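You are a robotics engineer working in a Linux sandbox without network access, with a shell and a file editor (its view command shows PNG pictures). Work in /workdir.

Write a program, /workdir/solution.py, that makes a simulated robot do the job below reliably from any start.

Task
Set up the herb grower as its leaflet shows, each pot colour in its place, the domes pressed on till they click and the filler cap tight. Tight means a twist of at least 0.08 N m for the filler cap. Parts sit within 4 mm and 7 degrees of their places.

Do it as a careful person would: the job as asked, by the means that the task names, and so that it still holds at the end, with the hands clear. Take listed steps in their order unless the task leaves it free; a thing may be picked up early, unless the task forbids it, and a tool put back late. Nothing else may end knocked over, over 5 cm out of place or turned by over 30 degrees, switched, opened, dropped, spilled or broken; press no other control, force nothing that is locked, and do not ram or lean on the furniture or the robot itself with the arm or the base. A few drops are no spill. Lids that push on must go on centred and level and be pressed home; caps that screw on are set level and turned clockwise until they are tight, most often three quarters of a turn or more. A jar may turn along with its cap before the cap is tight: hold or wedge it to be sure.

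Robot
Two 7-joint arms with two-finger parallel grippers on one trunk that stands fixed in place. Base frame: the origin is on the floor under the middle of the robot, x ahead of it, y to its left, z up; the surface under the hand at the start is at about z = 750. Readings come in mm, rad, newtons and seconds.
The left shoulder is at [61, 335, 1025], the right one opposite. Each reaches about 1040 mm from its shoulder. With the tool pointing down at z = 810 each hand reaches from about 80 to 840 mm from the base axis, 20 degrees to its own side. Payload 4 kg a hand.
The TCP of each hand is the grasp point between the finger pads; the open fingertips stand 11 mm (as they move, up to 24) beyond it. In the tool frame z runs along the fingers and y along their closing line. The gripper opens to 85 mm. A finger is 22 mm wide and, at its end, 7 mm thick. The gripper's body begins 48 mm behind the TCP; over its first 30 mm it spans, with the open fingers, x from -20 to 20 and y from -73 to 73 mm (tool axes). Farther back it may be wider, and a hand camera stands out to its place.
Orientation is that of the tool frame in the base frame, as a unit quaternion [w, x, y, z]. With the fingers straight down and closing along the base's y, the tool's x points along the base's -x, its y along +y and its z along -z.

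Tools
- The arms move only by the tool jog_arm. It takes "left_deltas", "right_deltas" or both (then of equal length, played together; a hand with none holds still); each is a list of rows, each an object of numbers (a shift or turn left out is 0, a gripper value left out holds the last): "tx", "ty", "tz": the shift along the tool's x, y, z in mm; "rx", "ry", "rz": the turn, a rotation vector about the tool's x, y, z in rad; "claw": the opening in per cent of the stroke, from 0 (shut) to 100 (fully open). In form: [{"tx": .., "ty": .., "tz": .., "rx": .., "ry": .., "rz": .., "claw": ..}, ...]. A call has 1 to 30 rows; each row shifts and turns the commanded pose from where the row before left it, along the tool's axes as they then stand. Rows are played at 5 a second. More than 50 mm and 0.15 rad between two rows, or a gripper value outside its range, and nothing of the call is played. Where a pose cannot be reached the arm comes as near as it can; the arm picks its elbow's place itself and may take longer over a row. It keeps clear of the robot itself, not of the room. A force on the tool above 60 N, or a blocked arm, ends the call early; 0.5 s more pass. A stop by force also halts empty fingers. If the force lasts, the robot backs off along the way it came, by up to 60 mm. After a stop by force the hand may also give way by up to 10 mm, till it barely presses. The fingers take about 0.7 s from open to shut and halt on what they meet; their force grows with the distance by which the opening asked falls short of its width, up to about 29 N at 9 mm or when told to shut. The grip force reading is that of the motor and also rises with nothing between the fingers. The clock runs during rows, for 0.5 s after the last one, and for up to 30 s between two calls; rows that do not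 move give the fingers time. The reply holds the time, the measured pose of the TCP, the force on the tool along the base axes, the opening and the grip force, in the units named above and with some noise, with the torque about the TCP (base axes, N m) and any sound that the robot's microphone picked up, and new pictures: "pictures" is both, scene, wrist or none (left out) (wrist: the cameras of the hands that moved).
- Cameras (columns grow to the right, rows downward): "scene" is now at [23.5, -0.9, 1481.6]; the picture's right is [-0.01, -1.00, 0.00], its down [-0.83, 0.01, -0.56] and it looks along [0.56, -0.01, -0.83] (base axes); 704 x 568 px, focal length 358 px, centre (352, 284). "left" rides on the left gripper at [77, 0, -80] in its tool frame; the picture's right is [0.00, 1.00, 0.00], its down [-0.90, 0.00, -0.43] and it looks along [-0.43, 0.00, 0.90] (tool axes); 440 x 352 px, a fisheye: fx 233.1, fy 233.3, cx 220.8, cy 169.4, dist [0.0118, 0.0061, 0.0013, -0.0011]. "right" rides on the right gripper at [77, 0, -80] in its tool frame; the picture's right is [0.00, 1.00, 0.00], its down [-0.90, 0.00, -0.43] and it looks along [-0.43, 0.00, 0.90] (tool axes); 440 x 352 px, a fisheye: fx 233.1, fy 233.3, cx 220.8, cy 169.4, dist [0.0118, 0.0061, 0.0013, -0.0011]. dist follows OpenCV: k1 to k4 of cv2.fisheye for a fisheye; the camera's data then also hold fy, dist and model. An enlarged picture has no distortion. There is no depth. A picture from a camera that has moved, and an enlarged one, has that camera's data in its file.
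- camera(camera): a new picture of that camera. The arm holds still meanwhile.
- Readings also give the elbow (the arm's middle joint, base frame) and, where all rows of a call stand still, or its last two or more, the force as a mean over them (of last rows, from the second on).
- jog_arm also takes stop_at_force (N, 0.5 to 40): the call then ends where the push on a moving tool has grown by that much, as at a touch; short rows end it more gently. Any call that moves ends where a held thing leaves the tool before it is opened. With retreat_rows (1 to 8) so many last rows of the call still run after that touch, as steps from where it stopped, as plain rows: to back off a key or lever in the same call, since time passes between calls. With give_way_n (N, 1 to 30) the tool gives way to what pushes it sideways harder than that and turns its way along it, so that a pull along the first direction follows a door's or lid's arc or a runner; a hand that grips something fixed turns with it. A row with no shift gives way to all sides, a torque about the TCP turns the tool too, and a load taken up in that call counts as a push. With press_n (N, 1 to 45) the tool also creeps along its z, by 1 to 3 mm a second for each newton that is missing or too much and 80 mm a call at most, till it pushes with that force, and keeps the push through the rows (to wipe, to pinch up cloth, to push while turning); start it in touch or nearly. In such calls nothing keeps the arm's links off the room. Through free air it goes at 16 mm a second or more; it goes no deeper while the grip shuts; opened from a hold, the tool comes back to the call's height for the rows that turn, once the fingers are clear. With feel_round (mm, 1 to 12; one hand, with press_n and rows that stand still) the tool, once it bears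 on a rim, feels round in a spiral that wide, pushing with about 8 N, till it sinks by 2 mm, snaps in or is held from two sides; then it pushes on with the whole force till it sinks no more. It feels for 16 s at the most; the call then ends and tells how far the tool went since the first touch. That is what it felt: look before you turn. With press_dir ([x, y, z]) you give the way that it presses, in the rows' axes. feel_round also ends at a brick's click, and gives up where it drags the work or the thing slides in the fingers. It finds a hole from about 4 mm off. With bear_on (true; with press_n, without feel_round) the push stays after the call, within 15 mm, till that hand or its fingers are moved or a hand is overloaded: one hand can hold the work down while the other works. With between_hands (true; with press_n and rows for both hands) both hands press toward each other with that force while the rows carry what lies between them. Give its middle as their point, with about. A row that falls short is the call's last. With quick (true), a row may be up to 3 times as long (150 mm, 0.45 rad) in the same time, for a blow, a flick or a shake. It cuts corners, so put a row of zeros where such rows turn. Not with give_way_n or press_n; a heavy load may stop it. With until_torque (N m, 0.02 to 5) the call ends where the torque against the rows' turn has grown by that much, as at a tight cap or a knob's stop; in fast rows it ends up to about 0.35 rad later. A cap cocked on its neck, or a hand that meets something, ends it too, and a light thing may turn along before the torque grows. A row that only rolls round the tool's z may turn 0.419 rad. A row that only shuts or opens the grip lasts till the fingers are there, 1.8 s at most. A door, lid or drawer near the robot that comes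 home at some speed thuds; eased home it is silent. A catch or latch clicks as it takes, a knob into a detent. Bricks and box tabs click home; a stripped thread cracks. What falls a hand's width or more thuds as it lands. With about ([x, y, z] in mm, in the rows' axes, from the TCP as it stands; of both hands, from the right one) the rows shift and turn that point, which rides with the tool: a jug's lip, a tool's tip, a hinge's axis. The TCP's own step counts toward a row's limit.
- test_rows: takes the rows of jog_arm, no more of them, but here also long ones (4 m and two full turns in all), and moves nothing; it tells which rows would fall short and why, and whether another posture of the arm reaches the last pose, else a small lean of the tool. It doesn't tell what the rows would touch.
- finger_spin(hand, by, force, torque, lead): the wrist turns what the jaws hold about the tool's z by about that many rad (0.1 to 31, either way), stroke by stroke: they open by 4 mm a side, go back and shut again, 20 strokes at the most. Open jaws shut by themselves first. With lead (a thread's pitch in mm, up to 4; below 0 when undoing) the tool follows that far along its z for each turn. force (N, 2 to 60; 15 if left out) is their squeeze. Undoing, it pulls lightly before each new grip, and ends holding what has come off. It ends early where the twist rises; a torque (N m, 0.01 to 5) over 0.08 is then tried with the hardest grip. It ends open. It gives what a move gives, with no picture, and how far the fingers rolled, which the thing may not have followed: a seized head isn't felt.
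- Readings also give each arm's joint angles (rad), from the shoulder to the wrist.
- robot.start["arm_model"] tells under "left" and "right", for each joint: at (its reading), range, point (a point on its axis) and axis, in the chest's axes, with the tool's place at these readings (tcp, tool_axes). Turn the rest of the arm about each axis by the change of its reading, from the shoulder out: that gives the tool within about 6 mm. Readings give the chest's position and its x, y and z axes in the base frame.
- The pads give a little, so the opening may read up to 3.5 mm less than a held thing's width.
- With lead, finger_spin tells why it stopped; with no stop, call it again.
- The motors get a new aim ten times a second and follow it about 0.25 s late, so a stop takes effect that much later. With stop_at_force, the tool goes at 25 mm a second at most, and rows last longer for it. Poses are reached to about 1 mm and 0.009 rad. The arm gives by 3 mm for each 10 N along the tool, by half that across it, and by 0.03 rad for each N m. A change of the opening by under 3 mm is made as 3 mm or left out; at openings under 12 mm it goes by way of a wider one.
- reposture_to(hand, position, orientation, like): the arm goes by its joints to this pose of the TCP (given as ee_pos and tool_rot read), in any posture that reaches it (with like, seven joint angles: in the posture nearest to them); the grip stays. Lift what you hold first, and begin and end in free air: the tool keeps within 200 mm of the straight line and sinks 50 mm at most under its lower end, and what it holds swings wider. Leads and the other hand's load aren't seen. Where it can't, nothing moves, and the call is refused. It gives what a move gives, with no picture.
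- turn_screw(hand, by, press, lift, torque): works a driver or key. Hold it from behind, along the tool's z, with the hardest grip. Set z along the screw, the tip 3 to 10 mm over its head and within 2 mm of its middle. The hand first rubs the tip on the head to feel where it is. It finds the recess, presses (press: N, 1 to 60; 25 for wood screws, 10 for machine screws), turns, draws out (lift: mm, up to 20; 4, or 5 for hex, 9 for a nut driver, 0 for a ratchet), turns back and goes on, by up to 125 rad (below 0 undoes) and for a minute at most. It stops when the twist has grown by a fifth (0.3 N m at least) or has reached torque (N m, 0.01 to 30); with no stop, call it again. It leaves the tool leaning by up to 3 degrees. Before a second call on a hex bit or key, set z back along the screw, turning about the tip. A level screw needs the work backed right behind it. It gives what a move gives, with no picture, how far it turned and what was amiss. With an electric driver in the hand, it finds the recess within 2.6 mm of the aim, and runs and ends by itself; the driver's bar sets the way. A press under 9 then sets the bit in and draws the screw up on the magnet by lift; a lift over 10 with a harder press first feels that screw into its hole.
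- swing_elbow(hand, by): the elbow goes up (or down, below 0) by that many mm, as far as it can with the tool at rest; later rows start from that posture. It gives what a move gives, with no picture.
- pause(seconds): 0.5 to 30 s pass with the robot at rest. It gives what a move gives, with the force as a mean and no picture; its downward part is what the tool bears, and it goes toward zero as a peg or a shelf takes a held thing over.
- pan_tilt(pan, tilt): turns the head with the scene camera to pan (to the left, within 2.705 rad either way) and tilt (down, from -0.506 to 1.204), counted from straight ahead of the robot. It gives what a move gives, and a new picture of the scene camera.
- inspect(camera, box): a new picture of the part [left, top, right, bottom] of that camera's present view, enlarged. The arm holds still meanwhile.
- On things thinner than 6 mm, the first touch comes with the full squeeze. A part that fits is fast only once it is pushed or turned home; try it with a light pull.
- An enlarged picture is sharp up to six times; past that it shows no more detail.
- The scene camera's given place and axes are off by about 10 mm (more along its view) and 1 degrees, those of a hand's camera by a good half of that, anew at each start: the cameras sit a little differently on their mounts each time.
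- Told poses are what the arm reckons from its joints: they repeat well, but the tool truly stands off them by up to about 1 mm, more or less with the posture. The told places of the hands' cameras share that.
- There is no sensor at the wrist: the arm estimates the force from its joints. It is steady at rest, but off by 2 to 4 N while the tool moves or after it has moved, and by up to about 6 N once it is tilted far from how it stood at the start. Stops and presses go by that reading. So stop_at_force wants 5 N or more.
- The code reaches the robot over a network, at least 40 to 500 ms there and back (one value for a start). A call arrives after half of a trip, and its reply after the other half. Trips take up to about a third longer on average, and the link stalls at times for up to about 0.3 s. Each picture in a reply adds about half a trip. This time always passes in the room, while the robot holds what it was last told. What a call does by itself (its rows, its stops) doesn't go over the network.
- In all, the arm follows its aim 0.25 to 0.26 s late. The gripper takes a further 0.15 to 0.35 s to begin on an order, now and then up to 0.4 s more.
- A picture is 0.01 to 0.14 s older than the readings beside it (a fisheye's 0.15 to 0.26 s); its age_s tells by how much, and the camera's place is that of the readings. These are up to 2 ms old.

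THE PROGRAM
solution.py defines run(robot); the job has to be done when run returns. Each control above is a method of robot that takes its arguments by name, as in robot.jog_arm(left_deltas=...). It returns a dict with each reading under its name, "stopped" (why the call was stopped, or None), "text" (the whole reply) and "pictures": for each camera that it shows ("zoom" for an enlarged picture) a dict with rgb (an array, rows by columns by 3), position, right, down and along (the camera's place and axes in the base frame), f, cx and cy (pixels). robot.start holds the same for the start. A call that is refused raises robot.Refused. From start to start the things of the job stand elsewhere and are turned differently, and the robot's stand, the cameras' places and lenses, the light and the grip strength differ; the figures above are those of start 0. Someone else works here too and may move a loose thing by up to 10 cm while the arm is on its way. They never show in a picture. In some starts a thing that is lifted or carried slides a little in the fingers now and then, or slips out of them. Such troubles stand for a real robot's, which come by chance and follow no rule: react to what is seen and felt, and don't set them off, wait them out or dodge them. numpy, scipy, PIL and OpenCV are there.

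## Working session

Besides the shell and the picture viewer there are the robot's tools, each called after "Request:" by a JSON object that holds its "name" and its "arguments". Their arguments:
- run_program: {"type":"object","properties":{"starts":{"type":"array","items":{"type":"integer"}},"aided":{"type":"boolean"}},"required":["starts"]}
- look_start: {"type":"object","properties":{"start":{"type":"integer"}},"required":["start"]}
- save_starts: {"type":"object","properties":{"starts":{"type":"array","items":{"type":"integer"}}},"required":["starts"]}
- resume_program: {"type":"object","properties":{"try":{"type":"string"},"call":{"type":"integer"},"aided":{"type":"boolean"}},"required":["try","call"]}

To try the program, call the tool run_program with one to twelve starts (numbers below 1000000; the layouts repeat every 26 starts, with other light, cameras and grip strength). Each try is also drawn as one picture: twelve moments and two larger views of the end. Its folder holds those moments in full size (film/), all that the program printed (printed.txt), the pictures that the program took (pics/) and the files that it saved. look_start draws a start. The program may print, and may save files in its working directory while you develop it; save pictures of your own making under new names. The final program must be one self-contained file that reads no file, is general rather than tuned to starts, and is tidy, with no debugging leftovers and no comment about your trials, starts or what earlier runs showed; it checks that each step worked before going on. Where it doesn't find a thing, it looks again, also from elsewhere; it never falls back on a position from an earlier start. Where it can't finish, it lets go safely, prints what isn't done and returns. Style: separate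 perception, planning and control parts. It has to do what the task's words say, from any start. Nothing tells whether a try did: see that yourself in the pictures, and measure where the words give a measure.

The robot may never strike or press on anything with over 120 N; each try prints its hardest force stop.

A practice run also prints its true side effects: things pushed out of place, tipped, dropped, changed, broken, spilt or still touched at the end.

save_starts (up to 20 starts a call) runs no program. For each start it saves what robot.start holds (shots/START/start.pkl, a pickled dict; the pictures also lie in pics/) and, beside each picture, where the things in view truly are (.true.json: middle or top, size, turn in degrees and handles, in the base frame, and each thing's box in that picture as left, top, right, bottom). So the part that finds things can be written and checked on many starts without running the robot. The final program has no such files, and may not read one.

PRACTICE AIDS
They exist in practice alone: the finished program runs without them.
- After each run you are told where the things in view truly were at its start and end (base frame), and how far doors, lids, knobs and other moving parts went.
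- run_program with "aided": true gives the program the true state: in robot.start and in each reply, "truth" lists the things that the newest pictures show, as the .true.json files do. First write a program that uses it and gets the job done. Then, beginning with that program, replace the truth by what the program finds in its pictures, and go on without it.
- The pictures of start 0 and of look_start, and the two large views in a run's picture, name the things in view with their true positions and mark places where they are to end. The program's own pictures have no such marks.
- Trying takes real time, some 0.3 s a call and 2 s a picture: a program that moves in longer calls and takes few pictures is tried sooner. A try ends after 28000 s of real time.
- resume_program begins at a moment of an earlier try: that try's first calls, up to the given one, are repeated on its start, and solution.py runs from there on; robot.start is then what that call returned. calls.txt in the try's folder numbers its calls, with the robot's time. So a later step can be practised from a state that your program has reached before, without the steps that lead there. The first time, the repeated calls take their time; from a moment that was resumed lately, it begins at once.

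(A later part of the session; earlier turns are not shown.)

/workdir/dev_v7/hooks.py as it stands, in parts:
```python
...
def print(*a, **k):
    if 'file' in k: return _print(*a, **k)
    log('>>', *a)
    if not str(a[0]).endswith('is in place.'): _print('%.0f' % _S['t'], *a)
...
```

Request:
{"name": "run_program", "arguments": {"starts": [104,105,106,107,108,109,110,111,112,113,114,115]}}

```text
start 104: the program ran to its end; ended at 1006 s after 507 calls; force stops 0; side effects: none; picture: runs/025_start104/film.png
truly, at the start (base frame, mm): pot deck middle [414.0, 255.0, 765.0], turned -14.0 degrees; green net pot middle [599.0, 135.0, 776.0], turned -18.0 degrees; seedling plug middle [547.0, -246.0, 777.0], turned 148.0 degrees; purple net pot middle [682.0, 129.0, 776.0], turned -7.0 degrees; seedling plug middle [403.0, -474.0, 777.0], turned -170.0 degrees; yellow net pot middle [854.0, 265.0, 776.0], turned -109.0 degrees; seedling plug middle [592.0, -415.0, 777.0], turned 96.0 degrees; yellow net pot middle [585.0, 465.0, 776.0], turned -14.0 degrees; seedling plug middle [449.0, -86.0, 777.0], turned 153.0 degrees; green net pot middle [869.0, 354.0, 776.0], turned 63.0 degrees; seedling plug middle [378.0, -119.0, 777.0], turned 121.0 degrees; level float middle [822.0, -299.0, 790.0], turned 27.0 degrees; lamp pole middle [582.0, 403.0, 756.0], turned -88.0 degrees; grow lamp middle [642.0, -292.0, 766.0], turned -90.0 degrees; grow dome middle [715.0, -57.0, 768.0], turned -101.0 degrees; grow dome middle [437.0, -24.0, 768.0], turned -133.0 degrees
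truly, at the end (base frame, mm): pot deck middle [566.0, -39.0, 827.0], turned -92.0 degrees; green net pot middle [604.0, 36.0, 810.0], turned -17.0 degrees; seedling plug middle [602.0, -40.0, 815.0], turned 167.0 degrees; purple net pot middle [601.0, -40.0, 810.0], turned -11.0 degrees; seedling plug middle [533.0, -75.0, 815.0], turned -151.0 degrees; yellow net pot middle [598.0, -115.0, 810.0], turned -172.0 degrees; seedling plug middle [536.0, 3.0, 815.0], turned 149.0 degrees; yellow net pot middle [536.0, 3.0, 810.0], turned -76.0 degrees; seedling plug middle [604.0, 37.0, 815.0], turned 149.0 degrees; green net pot middle [532.0, -76.0, 810.0], turned -48.0 degrees; seedling plug middle [598.0, -115.0, 815.0], turned 99.0 degrees; level float middle [527.0, 59.0, 815.0], turned 114.0 degrees; lamp pole middle [650.0, -42.0, 875.0], turned 88.0 degrees; grow lamp middle [598.0, -40.0, 956.0], turned -92.0 degrees; grow dome middle [604.0, 36.0, 847.0], turned -88.0 degrees; grow dome middle [598.0, -115.0, 847.0], turned -113.0 degrees
122 The pot deck is not where it was.
1006 The herb grower is set up.

start 105: the program ran to its end; ended at 921 s after 540 calls; force stops 0; side effects: none; picture: runs/025_start105/film.png
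truly, at the start (base frame, mm): pot deck middle [599.0, 314.0, 765.0], turned 163.0 degrees; green net pot middle [484.0, 540.0, 776.0], turned -9.0 degrees; seedling plug middle [864.0, -311.0, 777.0], turned 150.0 degrees; purple net pot middle [859.0, 391.0, 776.0], turned -7.0 degrees; seedling plug middle [567.0, -482.0, 777.0], turned -92.0 degrees; yellow net pot middle [716.0, -23.0, 776.0], turned -56.0 degrees; seedling plug middle [614.0, -432.0, 777.0], turned -132.0 degrees; yellow net pot middle [820.0, 314.0, 776.0], turned -109.0 degrees; seedling plug middle [507.0, -387.0, 782.0], turned 159.0 degrees; green net pot middle [709.0, 55.0, 776.0], turned -76.0 degrees; seedling plug middle [347.0, -479.0, 777.0], turned -39.0 degrees; level float middle [570.0, -356.0, 790.0], turned 19.0 degrees; lamp pole middle [557.0, 475.0, 756.0], turned -88.0 degrees; grow lamp middle [683.0, -242.0, 766.0], turned -91.0 degrees; grow dome middle [707.0, 136.0, 768.0], turned -172.0 degrees; grow dome middle [790.0, -289.0, 768.0], turned -174.0 degrees
truly, at the end (base frame, mm): pot deck middle [563.0, 11.0, 827.0], turned -90.0 degrees; green net pot middle [531.0, -28.0, 810.0], turned -87.0 degrees; seedling plug middle [596.0, 85.0, 815.0], turned -139.0 degrees; purple net pot middle [598.0, 11.0, 810.0], turned -42.0 degrees; seedling plug middle [531.0, 52.0, 815.0], turned 84.0 degrees; yellow net pot middle [598.0, -63.0, 810.0], turned -54.0 degrees; seedling plug middle [598.0, -64.0, 815.0], turned -93.0 degrees; yellow net pot middle [531.0, 51.0, 810.0], turned -180.0 degrees; seedling plug middle [599.0, 12.0, 815.0], turned -169.0 degrees; green net pot middle [597.0, 86.0, 810.0], turned -74.0 degrees; seedling plug middle [531.0, -27.0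, 815.0], turned 29.0 degrees; level float middle [519.0, 107.0, 815.0], turned 82.0 degrees; lamp pole middle [647.0, 11.0, 875.0], turned 90.0 degrees; grow lamp middle [595.0, 11.0, 956.0], turned -90.0 degrees; grow dome middle [597.0, 86.0, 847.0], turned -170.0 degrees; grow dome middle [598.0, -63.0, 847.0], turned -146.0 degrees
848 Putting the lamp back: the place for the lamp is not where it was.
920 The herb grower is set up.

start 106: the program ran to its end; ended at 1020 s after 548 calls; force stops 0; side effects: none; picture: runs/025_start106/film.png
truly, at the start (base frame, mm): pot deck middle [410.0, 187.0, 765.0], turned -94.0 degrees; green net pot middle [882.0, 346.0, 776.0], turned -122.0 degrees; seedling plug middle [395.0, -414.0, 777.0], turned 109.0 degrees; purple net pot middle [543.0, 178.0, 776.0], turned 162.0 degrees; seedling plug middle [659.0, -458.0, 777.0], turned -155.0 degrees; yellow net pot middle [725.0, -116.0, 776.0], turned 160.0 degrees; seedling plug middle [862.0, -359.0, 777.0], turned -136.0 degrees; yellow net pot middle [682.0, 185.0, 776.0], turned -46.0 degrees; seedling plug middle [350.0, -500.0, 777.0], turned -35.0 degrees; green net pot middle [757.0, 316.0, 776.0], turned 119.0 degrees; seedling plug middle [699.0, -207.0, 777.0], turned -94.0 degrees; level float middle [581.0, -397.0, 790.0], turned -45.0 degrees; lamp pole middle [505.0, 374.0, 756.0], turned -106.0 degrees; grow lamp middle [689.0, -331.0, 766.0], turned -92.0 degrees; grow dome middle [375.0, -61.0, 768.0], turned -67.0 degrees; grow dome middle [358.0, -194.0, 768.0], turned 180.0 degrees
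truly, at the end (base frame, mm): pot deck middle [570.0, -90.0, 827.0], turned -93.0 degrees; green net pot middle [536.0, -127.0, 810.0], turned 162.0 degrees; seedling plug middle [601.0, -165.0, 815.0], turned 129.0 degrees; purple net pot middle [604.0, -91.0, 810.0], turned 160.0 degrees; seedling plug middle [605.0, -91.0, 815.0], turned -121.0 degrees; yellow net pot middle [600.0, -166.0, 810.0], turned 140.0 degrees; seedling plug middle [540.0, -49.0, 815.0], turned -95.0 degrees; yellow net pot middle [540.0, -48.0, 810.0], turned -76.0 degrees; seedling plug middle [536.0, -127.0, 815.0], turned 23.0 degrees; green net pot middle [608.0, -16.0, 810.0], turned 86.0 degrees; seedling plug middle [607.0, -15.0, 815.0], turned -83.0 degrees; level float middle [531.0, 8.0, 815.0], turned 15.0 degrees; lamp pole middle [653.0, -95.0, 875.0], turned 86.0 degrees; grow lamp middle [601.0, -91.0, 956.0], turned -94.0 degrees; grow dome middle [608.0, -16.0, 847.0], turned -85.0 degrees; grow dome middle [600.0, -166.0, 847.0], turned 161.0 degrees
600 Looking again: the dome left the fingers.
933 Putting the lamp back: the place for the lamp is not where it was.
1020 The herb grower is set up.

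start 107: the program ran to its end; ended at 1066 s after 539 calls; force stops 0; side effects: none; picture: runs/025_start107/film.png
truly, at the start (base frame, mm): pot deck middle [411.0, 230.0, 765.0], turned -163.0 degrees; green net pot middle [672.0, 195.0, 776.0], turned 30.0 degrees; seedling plug middle [431.0, -94.0, 777.0], turned -137.0 degrees; purple net pot middle [856.0, 189.0, 776.0], turned -1.0 degrees; seedling plug middle [563.0, -535.0, 777.0], turned 68.0 degrees; yellow net pot middle [728.0, 113.0, 776.0], turned -8.0 degrees; seedling plug middle [414.0, -294.0, 777.0], turned -72.0 degrees; yellow net pot middle [701.0, 423.0, 776.0], turned -79.0 degrees; seedling plug middle [359.0, -138.0, 777.0], turned 89.0 degrees; green net pot middle [849.0, 305.0, 776.0], turned -123.0 degrees; seedling plug middle [783.0, -479.0, 777.0], turned -80.0 degrees; level float middle [567.0, -301.0, 790.0], turned -76.0 degrees; lamp pole middle [500.0, 455.0, 756.0], turned -71.0 degrees; grow lamp middle [697.0, -337.0, 766.0], turned -89.0 degrees; grow dome middle [723.0, -27.0, 768.0], turned 148.0 degrees; grow dome middle [407.0, -349.0, 768.0], turned -98.0 degrees
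truly, at the end (base frame, mm): pot deck middle [564.0, -42.0, 827.0], turned -91.0 degrees; green net pot middle [599.0, 33.0, 810.0], turned 15.0 degrees; seedling plug middle [598.0, 33.0, 815.0], turned -129.0 degrees; purple net pot middle [599.0, -42.0, 810.0], turned -15.0 degrees; seedling plug middle [535.0, -1.0, 815.0], turned -68.0 degrees; yellow net pot middle [596.0, -117.0, 810.0], turned -46.0 degrees; seedling plug middle [598.0, -117.0, 815.0], turned -62.0 degrees; yellow net pot middle [534.0, -1.0, 810.0], turned -126.0 degrees; seedling plug middle [599.0, -42.0, 815.0], turned 82.0 degrees; green net pot middle [532.0, -80.0, 810.0], turned 163.0 degrees; seedling plug middle [532.0, -79.0, 815.0], turned -34.0 degrees; level float middle [523.0, 55.0, 815.0], turned -32.0 degrees; lamp pole middle [648.0, -44.0, 875.0], turned -91.0 degrees; grow lamp middle [596.0, -43.0, 956.0], turned -91.0 degrees; grow dome middle [599.0, 33.0, 847.0], turned 111.0 degrees; grow dome middle [596.0, -117.0, 847.0], turned -85.0 degrees
187 The fingers missed the purple pot.
1066 The herb grower is set up.

start 108: the program ran to its end; ended at 883 s after 526 calls; force stops 0; side effects: none; picture: runs/025_start108/film.png
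truly, at the start (base frame, mm): pot deck middle [456.0, 227.0, 765.0], turned 163.0 degrees; green net pot middle [565.0, 435.0, 776.0], turned -87.0 degrees; seedling plug middle [831.0, -477.0, 777.0], turned -72.0 degrees; purple net pot middle [881.0, 241.0, 776.0], turned -69.0 degrees; seedling plug middle [416.0, -532.0, 777.0], turned 174.0 degrees; yellow net pot middle [708.0, -130.0, 776.0], turned 154.0 degrees; seedling plug middle [426.0, -47.0, 777.0], turned 11.0 degrees; yellow net pot middle [722.0, 316.0, 776.0], turned 72.0 degrees; seedling plug middle [364.0, -254.0, 777.0], turned 63.0 degrees; green net pot middle [717.0, 138.0, 776.0], turned 11.0 degrees; seedling plug middle [437.0, -168.0, 777.0], turned -136.0 degrees; level float middle [464.0, -613.0, 790.0], turned -39.0 degrees; lamp pole middle [565.0, 362.0, 756.0], turned -89.0 degrees; grow lamp middle [694.0, -355.0, 766.0], turned -90.0 degrees; grow dome middle [645.0, -547.0, 768.0], turned -72.0 degrees; grow dome middle [572.0, -363.0, 768.0], turned 164.0 degrees
truly, at the end (base frame, mm): pot deck middle [565.0, -89.0, 827.0], turned -90.0 degrees; green net pot middle [532.0, -128.0, 810.0], turned -149.0 degrees; seedling plug middle [533.0, -128.0, 815.0], turned -1.0 degrees; purple net pot middle [599.0, -89.0, 810.0], turned -83.0 degrees; seedling plug middle [533.0, -49.0, 815.0], turned -116.0 degrees; yellow net pot middle [598.0, -163.0, 810.0], turned 137.0 degrees; seedling plug middle [600.0, -12.0, 815.0], turned -18.0 degrees; yellow net pot middle [533.0, -48.0, 810.0], turned 26.0 degrees; seedling plug middle [599.0, -163.0, 815.0], turned 63.0 degrees; green net pot middle [600.0, -13.0, 810.0], turned -75.0 degrees; seedling plug middle [599.0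, -89.0, 815.0], turned -137.0 degrees; level float middle [521.0, 7.0, 815.0], turned 36.0 degrees; lamp pole middle [648.0, -90.0, 875.0], turned 89.0 degrees; grow lamp middle [596.0, -90.0, 956.0], turned -91.0 degrees; grow dome middle [533.0, -48.0, 847.0], turned -12.0 degrees; grow dome middle [600.0, -13.0, 847.0], turned -167.0 degrees
813 Putting the lamp back: the place for the lamp is not where it was.
883 The herb grower is set up.

start 109: the program ran to its end; ended at 1226 s after 593 calls; force stops 0; side effects: none; picture: runs/025_start109/film.png
truly, at the start (base frame, mm): pot deck middle [506.0, 158.0, 765.0], turned 177.0 degrees; green net pot middle [840.0, 189.0, 776.0], turned 92.0 degrees; seedling plug middle [441.0, -94.0, 777.0], turned 54.0 degrees; purple net pot middle [670.0, 322.0, 776.0], turned 87.0 degrees; seedling plug middle [582.0, -307.0, 777.0], turned 29.0 degrees; yellow net pot middle [790.0, 303.0, 776.0], turned 31.0 degrees; seedling plug middle [359.0, -525.0, 777.0], turned -156.0 degrees; yellow net pot middle [686.0, 86.0, 776.0], turned 128.0 degrees; seedling plug middle [620.0, -539.0, 777.0], turned -118.0 degrees; green net pot middle [740.0, 6.0, 776.0], turned -11.0 degrees; seedling plug middle [484.0, -415.0, 782.0], turned -96.0 degrees; level float middle [846.0, -546.0, 790.0], turned 168.0 degrees; lamp pole middle [517.0, 396.0, 756.0], turned -68.0 degrees; grow lamp middle [685.0, -337.0, 766.0], turned -94.0 degrees; grow dome middle [905.0, -364.0, 768.0], turned 49.0 degrees; grow dome middle [719.0, -111.0, 768.0], turned -126.0 degrees
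truly, at the end (base frame, mm): pot deck middle [564.0, -90.0, 827.0], turned -89.0 degrees; green net pot middle [596.0, -15.0, 810.0], turned 47.0 degrees; seedling plug middle [597.0, -15.0, 815.0], turned 58.0 degrees; purple net pot middle [599.0, -90.0, 810.0], turned 73.0 degrees; seedling plug middle [600.0, -90.0, 815.0], turned 40.0 degrees; yellow net pot middle [532.0, -50.0, 810.0], turned -14.0 degrees; seedling plug middle [533.0, -132.0, 815.0], turned -85.0 degrees; yellow net pot middle [600.0, -164.0, 810.0], turned 111.0 degrees; seedling plug middle [531.0, -51.0, 815.0], turned -86.0 degrees; green net pot middle [533.0, -130.0, 810.0], turned -77.0 degrees; seedling plug middle [600.0, -164.0, 815.0], turned -75.0 degrees; level float middle [518.0, 5.0, 815.0], turned 154.0 degrees; lamp pole middle [647.0, -90.0, 875.0], turned 91.0 degrees; grow lamp middle [595.0, -90.0, 956.0], turned -89.0 degrees; grow dome middle [533.0, -130.0, 847.0], turned 95.0 degrees; grow dome middle [596.0, -15.0, 847.0], turned -156.0 degrees
179 Looking again: the green pot left the fingers.
791 The fingers missed the dome.
1226 The herb grower is set up.

start 110: the program ran to its end; ended at 926 s after 501 calls; force stops 0; side effects: none; picture: runs/025_start110/film.png
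truly, at the start (base frame, mm): pot deck middle [498.0, 254.0, 765.0], turned -85.0 degrees; green net pot middle [745.0, 478.0, 776.0], turned -29.0 degrees; seedling plug middle [444.0, -90.0, 777.0], turned -131.0 degrees; purple net pot middle [368.0, 415.0, 776.0], turned 84.0 degrees; seedling plug middle [352.0, -139.0, 777.0], turned -4.0 degrees; yellow net pot middle [709.0, -120.0, 776.0], turned 169.0 degrees; seedling plug middle [329.0, -207.0, 777.0], turned -72.0 degrees; yellow net pot middle [647.0, 478.0, 776.0], turned 81.0 degrees; seedling plug middle [340.0, -366.0, 777.0], turned -11.0 degrees; green net pot middle [717.0, 59.0, 776.0], turned 55.0 degrees; seedling plug middle [576.0, -489.0, 777.0], turned 176.0 degrees; level float middle [385.0, -442.0, 790.0], turned 138.0 degrees; lamp pole middle [521.0, 414.0, 756.0], turned -87.0 degrees; grow lamp middle [737.0, -435.0, 766.0], turned -78.0 degrees; grow dome middle [440.0, -13.0, 768.0], turned 169.0 degrees; grow dome middle [407.0, -315.0, 768.0], turned 71.0 degrees
truly, at the end (base frame, mm): pot deck middle [565.0, -40.0, 827.0], turned -90.0 degrees; green net pot middle [534.0, -80.0, 810.0], turned -103.0 degrees; seedling plug middle [598.0, 36.0, 815.0], turned -132.0 degrees; purple net pot middle [598.0, -39.0, 810.0], turned -47.0 degrees; seedling plug middle [597.0, -38.0, 815.0], turned -15.0 degrees; yellow net pot middle [533.0, 1.0, 810.0], turned 135.0 degrees; seedling plug middle [599.0, -115.0, 815.0], turned -83.0 degrees; yellow net pot middle [598.0, -115.0, 810.0], turned 15.0 degrees; seedling plug middle [533.0, 2.0, 815.0], turned 39.0 degrees; green net pot middle [599.0, 35.0, 810.0], turned 24.0 degrees; seedling plug middle [533.0, -79.0,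 815.0], turned -136.0 degrees; level float middle [521.0, 56.0, 815.0], turned -162.0 degrees; lamp pole middle [648.0, -40.0, 875.0], turned -90.0 degrees; grow lamp middle [596.0, -40.0, 956.0], turned -90.0 degrees; grow dome middle [599.0, 35.0, 847.0], turned 154.0 degrees; grow dome middle [533.0, 1.0, 847.0], turned 100.0 degrees
926 The herb grower is set up.

start 111: the program ran to its end; ended at 1043 s after 481 calls; force stops 0; side effects: none; picture: runs/025_start111/film.png
truly, at the start (base frame, mm): pot deck middle [441.0, 307.0, 765.0], turned 86.0 degrees; green net pot middle [820.0, 530.0, 776.0], turned -41.0 degrees; seedling plug middle [558.0, -184.0, 777.0], turned 22.0 degrees; purple net pot middle [712.0, 176.0, 776.0], turned 27.0 degrees; seedling plug middle [577.0, -400.0, 777.0], turned 151.0 degrees; yellow net pot middle [699.0, 317.0, 776.0], turned -161.0 degrees; seedling plug middle [600.0, -233.0, 777.0], turned 17.0 degrees; yellow net pot middle [622.0, 506.0, 776.0], turned 97.0 degrees; seedling plug middle [374.0, -365.0, 777.0], turned -180.0 degrees; green net pot middle [736.0, 11.0, 776.0], turned -78.0 degrees; seedling plug middle [426.0, -195.0, 777.0], turned 125.0 degrees; level float middle [334.0, -187.0, 790.0], turned -21.0 degrees; lamp pole middle [690.0, 446.0, 756.0], turned -88.0 degrees; grow lamp middle [701.0, -257.0, 766.0], turned -93.0 degrees; grow dome middle [721.0, -88.0, 768.0], turned -105.0 degrees; grow dome middle [434.0, -69.0, 768.0], turned 168.0 degrees
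truly, at the end (base frame, mm): pot deck middle [567.0, 11.0, 827.0], turned -91.0 degrees; green net pot middle [533.0, -27.0, 810.0], turned -136.0 degrees; seedling plug middle [602.0, 86.0, 815.0], turned 30.0 degrees; purple net pot middle [601.0, 11.0, 810.0], turned 74.0 degrees; seedling plug middle [533.0, -26.0, 815.0], turned -168.0 degrees; yellow net pot middle [598.0, -65.0, 810.0], turned 172.0 degrees; seedling plug middle [600.0, 12.0, 815.0], turned 35.0 degrees; yellow net pot middle [536.0, 51.0, 810.0], turned 44.0 degrees; seedling plug middle [537.0, 51.0, 815.0], turned -138.0 degrees; green net pot middle [601.0, 86.0, 810.0], turned -77.0 degrees; seedling plug middle [600.0, -64.0, 815.0], turned 122.0 degrees; level float middle [524.0, 108.0, 815.0], turned 8.0 degrees; lamp pole middle [650.0, 8.0, 875.0], turned 89.0 degrees; grow lamp middle [598.0, 10.0, 956.0], turned -91.0 degrees; grow dome middle [601.0, 86.0, 847.0], turned -74.0 degrees; grow dome middle [601.0, 11.0, 847.0], turned 167.0 degrees
1042 The herb grower is set up.

start 112: the program ran to its end; ended at 899 s after 487 calls; force stops 0; side effects: none; picture: runs/025_start112/film.png
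truly, at the start (base frame, mm): pot deck middle [466.0, 291.0, 765.0], turned -159.0 degrees; green net pot middle [653.0, 452.0, 776.0], turned 60.0 degrees; seedling plug middle [417.0, -23.0, 777.0], turned 88.0 degrees; purple net pot middle [749.0, 490.0, 776.0], turned 1.0 degrees; seedling plug middle [870.0, -335.0, 777.0], turned -161.0 degrees; yellow net pot middle [844.0, 291.0, 776.0], turned 7.0 degrees; seedling plug middle [349.0, -47.0, 777.0], turned -172.0 degrees; yellow net pot middle [503.0, 513.0, 776.0], turned 85.0 degrees; seedling plug middle [714.0, -63.0, 777.0], turned -88.0 degrees; green net pot middle [669.0, 233.0, 776.0], turned 40.0 degrees; seedling plug middle [399.0, -414.0, 777.0], turned -106.0 degrees; level float middle [328.0, -178.0, 790.0], turned -124.0 degrees; lamp pole middle [491.0, 448.0, 756.0], turned -84.0 degrees; grow lamp middle [682.0, -224.0, 766.0], turned -87.0 degrees; grow dome middle [575.0, -157.0, 768.0], turned -90.0 degrees; grow dome middle [386.0, -238.0, 768.0], turned 154.0 degrees
truly, at the end (base frame, mm): pot deck middle [566.0, 11.0, 827.0], turned -91.0 degrees; green net pot middle [533.0, -28.0, 810.0], turned 2.0 degrees; seedling plug middle [601.0, 13.0, 815.0], turned 99.0 degrees; purple net pot middle [601.0, 11.0, 810.0], turned -30.0 degrees; seedling plug middle [534.0, -27.0, 815.0], turned -77.0 degrees; yellow net pot middle [600.0, -64.0, 810.0], turned -44.0 degrees; seedling plug middle [602.0, -63.0, 815.0], turned 161.0 degrees; yellow net pot middle [535.0, 53.0, 810.0], turned 15.0 degrees; seedling plug middle [602.0, 88.0, 815.0], turned -80.0 degrees; green net pot middle [602.0, 87.0, 810.0], turned 17.0 degrees; seedling plug middle [534.0, 54.0, 815.0],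 turned -44.0 degrees; level float middle [524.0, 108.0, 815.0], turned -95.0 degrees; lamp pole middle [649.0, 10.0, 875.0], turned 89.0 degrees; grow lamp middle [597.0, 11.0, 956.0], turned -91.0 degrees; grow dome middle [602.0, 87.0, 847.0], turned -107.0 degrees; grow dome middle [600.0, -64.0, 847.0], turned 149.0 degrees
899 The herb grower is set up.

start 113: the program ran to its end; ended at 1209 s after 598 calls; force stops 0; side effects: none; picture: runs/025_start113/film.png
truly, at the start (base frame, mm): pot deck middle [600.0, 161.0, 765.0], turned -90.0 degrees; green net pot middle [839.0, 192.0, 776.0], turned -17.0 degrees; seedling plug middle [387.0, -496.0, 777.0], turned -77.0 degrees; purple net pot middle [757.0, 216.0, 776.0], turned -126.0 degrees; seedling plug middle [669.0, -506.0, 777.0], turned 179.0 degrees; yellow net pot middle [707.0, -140.0, 776.0], turned -150.0 degrees; seedling plug middle [449.0, -516.0, 761.0], turned 107.0 degrees; yellow net pot middle [722.0, 330.0, 776.0], turned -102.0 degrees; seedling plug middle [357.0, -415.0, 777.0], turned 78.0 degrees; green net pot middle [397.0, 123.0, 776.0], turned 168.0 degrees; seedling plug middle [339.0, -488.0, 777.0], turned 17.0 degrees; level float middle [387.0, -223.0, 790.0], turned 83.0 degrees; lamp pole middle [539.0, 312.0, 756.0], turned -91.0 degrees; grow lamp middle [705.0, -369.0, 766.0], turned -88.0 degrees; grow dome middle [417.0, -98.0, 768.0], turned 130.0 degrees; grow dome middle [330.0, -327.0, 768.0], turned 128.0 degrees
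truly, at the end (base frame, mm): pot deck middle [565.0, -140.0, 827.0], turned -90.0 degrees; green net pot middle [534.0, -180.0, 810.0], turned -79.0 degrees; seedling plug middle [533.0, -99.0, 815.0], turned -21.0 degrees; purple net pot middle [599.0, -138.0, 810.0], turned -135.0 degrees; seedling plug middle [601.0, -138.0, 815.0], turned -148.0 degrees; yellow net pot middle [599.0, -214.0, 810.0], turned -172.0 degrees; seedling plug middle [599.0, -214.0, 815.0], turned 57.0 degrees; yellow net pot middle [533.0, -99.0, 810.0], turned -155.0 degrees; seedling plug middle [600.0, -64.0, 815.0], turned 101.0 degrees; green net pot middle [599.0, -65.0, 810.0], turned 147.0 degrees; seedling plug middle [535.0, -179.0, 815.0], turned 64.0 degrees; level float middle [521.0, -44.0, 815.0], turned 98.0 degrees; lamp pole middle [648.0, -140.0, 875.0], turned 90.0 degrees; grow lamp middle [596.0, -140.0, 956.0], turned -90.0 degrees; grow dome middle [599.0, -65.0, 847.0], turned 117.0 degrees; grow dome middle [533.0, -99.0, 847.0], turned 157.0 degrees
1126 Putting the lamp back: the place for the lamp is not where it was.
1164 Looking again: the lamp left the fingers.
1208 The herb grower is set up.

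start 114: the program ran to its end; ended at 998 s after 528 calls; force stops 0; side effects: none; picture: runs/025_start114/film.png
truly, at the start (base frame, mm): pot deck middle [562.0, 322.0, 765.0], turned -11.0 degrees; green net pot middle [824.0, 197.0, 776.0], turned 119.0 degrees; seedling plug middle [435.0, -292.0, 777.0], turned -125.0 degrees; purple net pot middle [878.0, 350.0, 776.0], turned 151.0 degrees; seedling plug middle [412.0, -450.0, 777.0], turned 142.0 degrees; yellow net pot middle [802.0, -81.0, 776.0], turned 94.0 degrees; seedling plug middle [465.0, -367.0, 777.0], turned -10.0 degrees; yellow net pot middle [451.0, 163.0, 776.0], turned 39.0 degrees; seedling plug middle [527.0, -44.0, 777.0], turned 161.0 degrees; green net pot middle [824.0, 46.0, 776.0], turned 54.0 degrees; seedling plug middle [701.0, -413.0, 777.0], turned -11.0 degrees; level float middle [527.0, -392.0, 790.0], turned -23.0 degrees; lamp pole middle [621.0, 480.0, 756.0], turned -79.0 degrees; grow lamp middle [775.0, -268.0, 766.0], turned -85.0 degrees; grow dome middle [496.0, 37.0, 768.0], turned -50.0 degrees; grow dome middle [430.0, -73.0, 768.0], turned 122.0 degrees
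truly, at the end (base frame, mm): pot deck middle [673.0, 10.0, 827.0], turned -95.0 degrees; green net pot middle [637.0, -25.0, 810.0], turned 70.0 degrees; seedling plug middle [708.0, 9.0, 815.0], turned -173.0 degrees; purple net pot middle [707.0, 8.0, 810.0], turned 116.0 degrees; seedling plug middle [636.0, -25.0, 815.0], turned 167.0 degrees; yellow net pot middle [701.0, -67.0, 810.0], turned 101.0 degrees; seedling plug middle [644.0, 55.0, 815.0], turned -25.0 degrees; yellow net pot middle [645.0, 54.0, 810.0], turned 40.0 degrees; seedling plug middle [714.0, 83.0, 815.0], turned 178.0 degrees; green net pot middle [713.0, 82.0, 810.0], turned 42.0 degrees; seedling plug middle [702.0, -66.0, 815.0], turned 12.0 degrees; level float middle [638.0, 110.0, 815.0], turned 6.0 degrees; lamp pole middle [756.0, 3.0, 875.0], turned -96.0 degrees; grow lamp middle [704.0, 8.0, 956.0], turned -96.0 degrees; grow dome middle [713.0, 82.0, 847.0], turned -38.0 degrees; grow dome middle [707.0, 8.0, 847.0], turned 162.0 degrees
902 Putting the lamp back: the place for the lamp is not where it was.
998 The herb grower is set up.

start 115: the program ran to its end; ended at 819 s after 508 calls; force stops 0; side effects: none; picture: runs/025_start115/film.png
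truly, at the start (base frame, mm): pot deck middle [469.0, 315.0, 765.0], turned -154.0 degrees; green net pot middle [414.0, 486.0, 776.0], turned 119.0 degrees; seedling plug middle [429.0, -302.0, 777.0], turned 142.0 degrees; purple net pot middle [782.0, 389.0, 776.0], turned -125.0 degrees; seedling plug middle [788.0, -314.0, 777.0], turned 47.0 degrees; yellow net pot middle [426.0, 50.0, 776.0], turned 102.0 degrees; seedling plug middle [707.0, 45.0, 777.0], turned 121.0 degrees; yellow net pot middle [614.0, 526.0, 776.0], turned -130.0 degrees; seedling plug middle [863.0, -409.0, 777.0], turned -39.0 degrees; green net pot middle [829.0, 529.0, 776.0], turned 136.0 degrees; seedling plug middle [595.0, -146.0, 777.0], turned -101.0 degrees; level float middle [565.0, -231.0, 790.0], turned 44.0 degrees; lamp pole middle [560.0, 460.0, 756.0], turned -90.0 degrees; grow lamp middle [694.0, -255.0, 766.0], turned -90.0 degrees; grow dome middle [395.0, -362.0, 768.0], turned -59.0 degrees; grow dome middle [431.0, -118.0, 768.0], turned -127.0 degrees
truly, at the end (base frame, mm): pot deck middle [568.0, 11.0, 827.0], turned -91.0 degrees; green net pot middle [602.0, 86.0, 810.0], turned 67.0 degrees; seedling plug middle [599.0, -63.0, 815.0], turned 165.0 degrees; purple net pot middle [602.0, 11.0, 810.0], turned -157.0 degrees; seedling plug middle [535.0, 51.0, 815.0], turned 90.0 degrees; yellow net pot middle [536.0, 51.0, 810.0], turned 112.0 degrees; seedling plug middle [603.0, 86.0, 815.0], turned 124.0 degrees; yellow net pot middle [600.0, -63.0, 810.0], turned -166.0 degrees; seedling plug middle [535.0, -29.0, 815.0], turned 55.0 degrees; green net pot middle [535.0, -28.0, 810.0], turned 43.0 degrees; seedling plug middle [602.0, 12.0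, 815.0], turned -121.0 degrees; level float middle [525.0, 107.0, 815.0], turned 88.0 degrees; lamp pole middle [651.0, 9.0, 875.0], turned 89.0 degrees; grow lamp middle [598.0, 11.0, 956.0], turned -91.0 degrees; grow dome middle [536.0, 51.0, 847.0], turned -14.0 degrees; grow dome middle [602.0, 11.0, 847.0], turned -141.0 degrees
128 The green pot is not where it was.
819 The herb grower is set up.
```

```bash
cd /workdir; ls runs/025_start105 | head -20; for s in 105 106 108 113 114; do echo "== $s"; grep -B8 "Putting the lamp back" runs/025_start$s/log.txt | cut -c1-200; done
```

```text
calls.txt
film
film.png
log.txt
map.png
ov
pics
printed.txt
solution.py
states
texts.txt
views
== 105
 838.5   #491 jog_ r 10 {'stop_at_force': 7} [ 729.3 -244.9  783.4] yaw -1 tilt 20 F [-0.6, -0.8, 0.5] g 54.5 q [-0.1  1.  -0.6  1.4  0.9  0.7 -0.8]  
 839.9   #492 jog_ r 1  [ 729.3 -245.   783.3] yaw -1 tilt 20 F [-0.7, -0.9, 0.9] g 28.4 q [-0.1  1.  -0.6  1.4  0.9  0.7 -0.8]  
 846.7   #494 jog_ r 30  [ 626.2    9.9 1025.6] yaw -0 tilt 20 F [-0.5, 0.8, 2.1] g 28.4 q [ 0.4  0.8 -0.7  1.   0.7  1.3 -1. ]  
 847.5   #495 jog_ r 1  [ 626.1    9.7 1025.8] yaw -0 tilt 20 F [-0.5, 0.6, 2.2] g 28.4 q [ 0.4  0.7 -0.7  1.   0.7  1.3 -1. ]  
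 847.5     fit 496 lamp q 0.94 moved [ 0.   0.2 -0. ] [ 0.  -0.  -0.1] 
 847.5     fit 496 lamp q 0.89 moved [0.  0.2 0.5] [-0.  -0.3 -0.1] 
 847.5     fit 496 lamp pole q 0.56 moved [-0.1 -0.5 -0. ] [ 0. -0.  0.] 
 847.5     fit 496 lamp pole q 0.50 moved [-0.1 -0.3 -0.4] [ 0. -0.  0.] 
 847.5 >> Putting the lamp back: the place for the lamp is not where it was.
== 106
 920.9     fit 498 lamp q 0.93 moved [ 0.1 -0.3 -0. ] [-0.  -0.  -0.1] 
 924.1   #499 jog_ r 10 {'stop_at_force': 7} [ 732.1 -332.1  782.3] yaw -2 tilt 40 F [0.9, 1.0, 1.3] g 54.3 q [ 0.3  0.9  0.4  1.8  0.8 -0.3 -1.1]  
 926.2   #500 jog_ r 1  [ 732.6 -331.9  782.6] yaw -2 tilt 40 F [-0.2, 1.1, 1.6] g 28.3 q [ 0.3  0.9  0.5  1.8  0.8 -0.3 -1.1]  
 933.2   #502 jog_ r 30  [ 619.   -92.7 1025.5] yaw -3 tilt 40 F [-1.5, 1.9, -1.3] g 28.3 q [ 1.   0.4  0.6  1.7  0.3  0.5 -0.8]  
 933.2     fit 503 lamp q 0.77 moved [ 0.1  0.1 -0. ] [-0.  0.  0.] 
 933.2     fit 503 lamp q 0.82 moved [-0.2  0.2 -0.1] [-0.   0.1 -0. ] 
 933.2     fit 503 lamp pole q 0.52 moved [0.5 0.3 0. ] [-0.  0. -0.] 
 933.2     fit 503 lamp pole q 0.54 moved [ 0.1  0.1 -0.1] [-0.  0.  0.] 
 933.2 >> Putting the lamp back: the place for the lamp is not where it was.
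== 108
 802.5     fit 477 lamp q 0.77 moved [-0.1  0.7  0. ] [ 0.   0.  -0.5] 
 805.3   #478 jog_ r 10 {'stop_at_force': 7} [ 724.3 -493.4  782.3] yaw -59 tilt 10 F [2.1, -0.2, 0.9] g 54.0 q [-0.4  1.1 -0.5  1.   0.6  1.1 -1.2]  
 806.6   #479 jog_ r 1  [ 724.1 -493.4  783.1] yaw -59 tilt 10 F [1.9, -0.4, 1.1] g 28.8 q [-0.4  1.1 -0.5  1.   0.6  1.1 -1.2]  
 813.1   #481 jog_ r 29  [ 648.8  -92.6 1024.6] yaw 0 tilt 10 F [2.1, -0.6, 0.2] g 28.8 q [ 0.1  0.8 -0.8  0.9  0.7  1.5 -0.7]  
 813.1     fit 482 lamp q 0.75 moved [-0.3 -0.3 -0. ] [ 0.  -0.   0.1] 
 813.1     fit 482 lamp q 0.77 moved [-0.2 -0.4 -0.7] [ 0.  -0.6  0.1] 
 813.1     fit 482 lamp pole q 0.40 moved [ 0.2  0.  -0. ] [-0.  0. -0.] 
 813.1     fit 482 lamp pole q 0.40 moved [ 0.  0. -0.] [-0.  0. -0.] 
 813.1 >> Putting the lamp back: the place for the lamp is not where it was.
== 113
1115.5   #548 jog_ r 10 {'stop_at_force': 7} [ 662.5 -431.9  781.9] yaw -90 tilt 5 F [-0.7, -0.5, 0.7] g 54.3 q [-0.3  1.  -0.4  1.2  0.5  1.  -1.7]  
1117.6   #549 jog_ r 1  [ 662.6 -431.9  782.1] yaw -90 tilt 5 F [-0.6, -0.6, 0.8] g 28.9 q [-0.3  1.  -0.4  1.2  0.5  1.  -1.7]  
1124.9   #551 jog_ r 30  [ 650.1 -139.  1023.5] yaw -0 tilt 5 F [1.1, -0.9, -2.1] g 28.9 q [ 0.   0.8 -0.8  0.8  0.6  1.6 -0.6]  
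1125.9   #552 jog_ r 1  [ 649.9 -139.  1023.8] yaw -0 tilt 5 F [1.1, -0.9, -2.1] g 28.9 q [ 0.   0.8 -0.8  0.8  0.6  1.6 -0.6]  
1125.9     fit 553 lamp q 0.87 moved [-0.2 -0.3 -0. ] [ 0.  -0.   0.2] 
1125.9     fit 553 lamp q 0.89 moved [ 0.  -0.3 -0.2] [ 0.  -0.4  0.2] 
1125.9     fit 553 lamp pole q 0.60 moved [ 0.2  0.5 -0. ] [-0.  0.  0.] 
1125.9     fit 553 lamp pole q 0.60 moved [-0.   0.1 -0.1] [-0. -0. -0.] 
1125.9 >> Putting the lamp back: the place for the lamp is not where it was.
== 114
 889.7     fit 478 lamp q 0.97 moved [ 0.2 -0.4  0. ] [-0.  -0.   0.1] 
 892.7   #479 jog_ r 10 {'stop_at_force': 7} [ 818.5 -263.5  782.4] yaw 5 tilt 35 F [-0.3, -1.6, 0.0] g 54.5 q [-0.   1.  -0.2  1.3  0.5  0.2 -0.4]  
 894.7   #480 jog_ r 1  [ 818.5 -263.7  782.8] yaw 5 tilt 35 F [0.0, -0.2, 0.9] g 28.8 q [-0.   1.  -0.2  1.3  0.5  0.2 -0.4]  
 901.6   #482 jog_ r 29  [ 735.9    5.5 1025.4] yaw -5 tilt 35 F [-0.5, -1.7, -2.7] g 28.8 q [ 0.7  0.8  0.2  0.9  0.3  1.  -0.8]  
 901.6     fit 483 lamp q 0.55 moved [ 0.2 -0.   0. ] [-0.  0.  0.] 
 901.6     fit 483 lamp q 0.59 moved [ 0.2 -0.1  0.8] [0.  0.3 0. ] 
 901.6     fit 483 lamp pole q 0.60 moved [-1.2  0.5 -0. ] [-0. -0.  0.] 
 901.6     fit 483 lamp pole q 0.60 moved [-0.1  0.1 -0. ] [-0. -0. -0.] 
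 901.6 >> Putting the lamp back: the place for the lamp is not where it was.
```

```bash
cd /workdir; for s in 104 105 106 107 108 109 110 111 112 113 114 115; do echo "== $s"; awk '/before lamp 20/{f=1} f' runs/025_start$s/log.txt | grep -E "fit .* lamp pole|TOUCH|press|>>" | cut -c1-150; done; python3 - <<'EOF'
import cv2,numpy as np
ims=[cv2.imread(f'/workdir/runs/025_start{s}/ov/{n:04d}.jpg') for s,n in ((105,496),(106,503),(108,482),(114,483))]
ims=[cv2.resize(i,(int(i.shape[1]*600/i.shape[0]),600)) for i in ims]
print([i.shape for i in ims])
W=max(i.shape[1] for i in ims); ims=[np.pad(i,((0,0),(0,W-i.shape[1]),(0,0))) for i in ims]
cv2.imwrite('/workdir/tmp/a.png',np.vstack([np.hstack(ims[:2]),np.hstack(ims[2:])]))
EOF
```

```text
== 104
 980.6     fit 494 lamp pole q 1.00 moved [-0.2  0.  -0. ] [-0. -0.  0.] 
 980.6     fit 494 lamp pole q 1.00 moved [-0.1  0.  -0.3] [ 0. -0.  0.] 
 989.5   #498 jog_ r 5 {'press_n': 10} [648.2 -43.1 975.4] yaw -2 tilt 15 F [0.3, -0.3, 8.4] g 28.9 q [ 0.5  0.7 -0.1  1.1  0.2  1.1 -0.6]  
 996.4 >> The lamp is in place.
1005.5 >> The herb grower is set up.
== 105
 847.5     fit 496 lamp pole q 0.56 moved [-0.1 -0.5 -0. ] [ 0. -0.  0.] 
 847.5     fit 496 lamp pole q 0.50 moved [-0.1 -0.3 -0.4] [ 0. -0.  0.] 
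 847.5 >> Putting the lamp back: the place for the lamp is not where it was.
 903.0     fit 528 lamp pole q 0.69 moved [ 0.2 -0.1 -0. ] [0. 0. 0.] 
 903.0     fit 528 lamp pole q 0.69 moved [-0.  -0.  -0.2] [ 0. -0.  0.] 
 910.6   #532 jog_ r 5 {'press_n': 10} [645.1  10.2 974.5] yaw 0 tilt 20 F [-1.1, -0.6, 9.0] g 28.4 q [ 0.3  0.8 -0.6  1.1  0.8  1.2 -1. ]  
 916.3 >> The lamp is in place.
 920.5 >> The herb grower is set up.
== 106
 933.2     fit 503 lamp pole q 0.52 moved [0.5 0.3 0. ] [-0.  0. -0.] 
 933.2     fit 503 lamp pole q 0.54 moved [ 0.1  0.1 -0.1] [-0.  0.  0.] 
 933.2 >> Putting the lamp back: the place for the lamp is not where it was.
1000.8     fit 536 lamp pole q 0.64 moved [-0.2  0.   0. ] [-0. -0. -0.] 
1000.8     fit 536 lamp pole q 0.82 moved [-0.3  0.  -0.2] [-0. -0. -0.] 
1009.5   #540 jog_ r 5 {'press_n': 10} [653.9 -93.9 974.7] yaw -3 tilt 10 F [-2.1, -0.6, 9.4] g 28.3 q [ 0.2  0.8 -0.6  1.   0.5  1.3 -0.7]  
1016.1 >> The lamp is in place.
1020.2 >> The herb grower is set up.
== 107
1044.9     fit 527 lamp pole q 0.63 moved [-0.4  0.3  0. ] [-0. -0. -0.] 
1044.9     fit 527 lamp pole q 0.80 moved [-0.1  0.2 -0.3] [-0. -0. -0.] 
1054.0   #531 jog_ r 5 {'press_n': 10} [645.2 -43.8 975.4] yaw -2 tilt 16 F [0.4, 2.8, 9.4] g 28.8 q [ 0.2  0.8 -0.7  1.1  0.7  1.2 -0.9]  
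1060.8 >> The lamp is in place.
1065.5 >> The herb grower is set up.
== 108
 813.1     fit 482 lamp pole q 0.40 moved [ 0.2  0.  -0. ] [-0.  0. -0.] 
 813.1     fit 482 lamp pole q 0.40 moved [ 0.  0. -0.] [-0.  0. -0.] 
 813.1 >> Putting the lamp back: the place for the lamp is not where it was.
 866.9     fit 514 lamp pole q 0.79 moved [ 0.2  0.6 -0. ] [-0.  0.  0.] 
 866.9     fit 514 lamp pole q 0.82 moved [-0.1  0.1 -0.6] [-0. -0. -0.] 
 874.5   #518 jog_ r 5 {'press_n': 10} [647.4 -90.  973.5] yaw -0 tilt 10 F [2.2, -2.0, 8.9] g 28.8 q [ 0.1  0.8 -0.7  1.   0.7  1.3 -0.8]  
 879.8 >> The lamp is in place.
 883.3 >> The herb grower is set up.
== 109
1204.6     fit 581 lamp pole q 0.76 moved [-0.2 -0.  -0. ] [-0. -0. -0.] 
1204.6     fit 581 lamp pole q 0.82 moved [-0.1 -0.  -0.2] [-0. -0. -0.] 
1213.4   #585 jog_ r 5 {'press_n': 10} [645.1 -89.  975.1] yaw 1 tilt 15 F [0.5, 1.0, 9.2] g 28.8 q [ 0.1  0.8 -0.7  1.2  0.7  1.2 -0.8]  
1221.1 >> The lamp is in place.
1225.5 >> The herb grower is set up.
== 110
 907.7     fit 489 lamp pole q 0.79 moved [-0.1 -0.  -0. ] [-0. -0.  0.] 
 907.7     fit 489 lamp pole q 0.79 moved [-0.  -0.  -0.1] [-0.  0.  0.] 
 915.8   #493 jog_ r 5 {'press_n': 10} [646.1 -39.3 975.2] yaw 0 tilt 20 F [-0.3, 1.0, 9.3] g 28.8 q [ 0.3  0.7 -0.6  1.2  0.7  1.1 -0.9]  
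 921.9 >> The lamp is in place.
 925.9 >> The herb grower is set up.
== 111
1014.2     fit 468 lamp pole q 0.77 moved [-0.2  0.   0. ] [-0. -0. -0.] 
1014.2     fit 468 lamp pole q 0.77 moved [-0.  0.  0.] [-0.  0. -0.] 
1024.2   #472 jog_ r 5 {'press_n': 10} [647.5   8.4 974.9] yaw -2 tilt 21 F [-0.1, 1.1, 9.0] g 28.3 q [ 0.5  0.7 -0.2  1.1  0.4  1.1 -0.8]  
1032.5 >> The lamp is in place.
1042.4 >> The herb grower is set up.
== 112
 871.7     fit 474 lamp pole q 0.85 moved [-0.1 -0.3 -0. ] [ 0. -0. -0.] 
 871.7     fit 474 lamp pole q 0.85 moved [ 0.  -0.1 -0.2] [ 0.  0. -0.] 
 880.0   #478 jog_ r 5 {'press_n': 10} [643.4  10.2 975.2] yaw -2 tilt 36 F [1.0, -3.1, 9.6] g 28.5 q [ 1.2  0.7  0.8  1.4 -0.3  0.7 -0.5]  
 886.4 >> The lamp is in place.
 899.1 >> The herb grower is set up.
== 113
1125.9     fit 553 lamp pole q 0.60 moved [ 0.2  0.5 -0. ] [-0.  0.  0.] 
1125.9     fit 553 lamp pole q 0.60 moved [-0.   0.1 -0.1] [-0. -0. -0.] 
1125.9 >> Putting the lamp back: the place for the lamp is not where it was.
1163.7 >> Looking again: the lamp left the fingers.
1187.7     fit 586 lamp pole q 0.60 moved [-0.4  0.6  0. ] [-0. -0.  0.] 
1187.7     fit 586 lamp pole q 0.60 moved [-0.1  0.1 -0.1] [-0. -0.  0.] 
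1196.7   #590 jog_ r 5 {'press_n': 10} [ 650.5 -139.   974.2] yaw 0 tilt 6 F [0.1, -0.5, 9.6] g 28.9 q [ 0.   0.9 -0.8  1.   0.6  1.4 -0.7]  
1204.2 >> The lamp is in place.
1208.5 >> The herb grower is set up.
== 114
 901.6     fit 483 lamp pole q 0.60 moved [-1.2  0.5 -0. ] [-0. -0.  0.] 
 901.6     fit 483 lamp pole q 0.60 moved [-0.1  0.1 -0. ] [-0. -0. -0.] 
 901.6 >> Putting the lamp back: the place for the lamp is not where it was.
 973.2     fit 515 lamp pole q 0.48 moved [ 0.4  0.5 -0. ] [-0.  0.  0.] 
 973.2     fit 515 lamp pole q 0.48 moved [ 0.   0.1 -0.1] [-0.  0. -0.] 
 981.5   #519 jog_ r 5 {'press_n': 10} [750.7   4.6 974.1] yaw -5 tilt 40 F [-1.3, -2.0, 9.1] g 28.3 q [ 0.8  0.8  0.4  1.1  0.3  0.7 -0.9]  
 987.9 >> The lamp is in place.
 997.9 >> The herb grower is set up.
== 115
 801.9     fit 496 lamp pole q 0.85 moved [-0.2  0.4 -0. ] [-0. -0. -0.] 
 801.9     fit 496 lamp pole q 0.79 moved [-0.2  0.  -0.3] [-0. -0. -0.] 
 809.4   #500 jog_ r 5 {'press_n': 10} [646.5   9.7 975.4] yaw -1 tilt 21 F [0.1, 1.6, 8.9] g 28.5 q [ 0.3  0.8 -0.6  1.1  0.7  1.2 -1. ]  
 815.4 >> The lamp is in place.
 819.2 >> The herb grower is set up.
[(600, 600, 3), (600, 600, 3), (600, 600, 3), (600, 600, 3)]
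```

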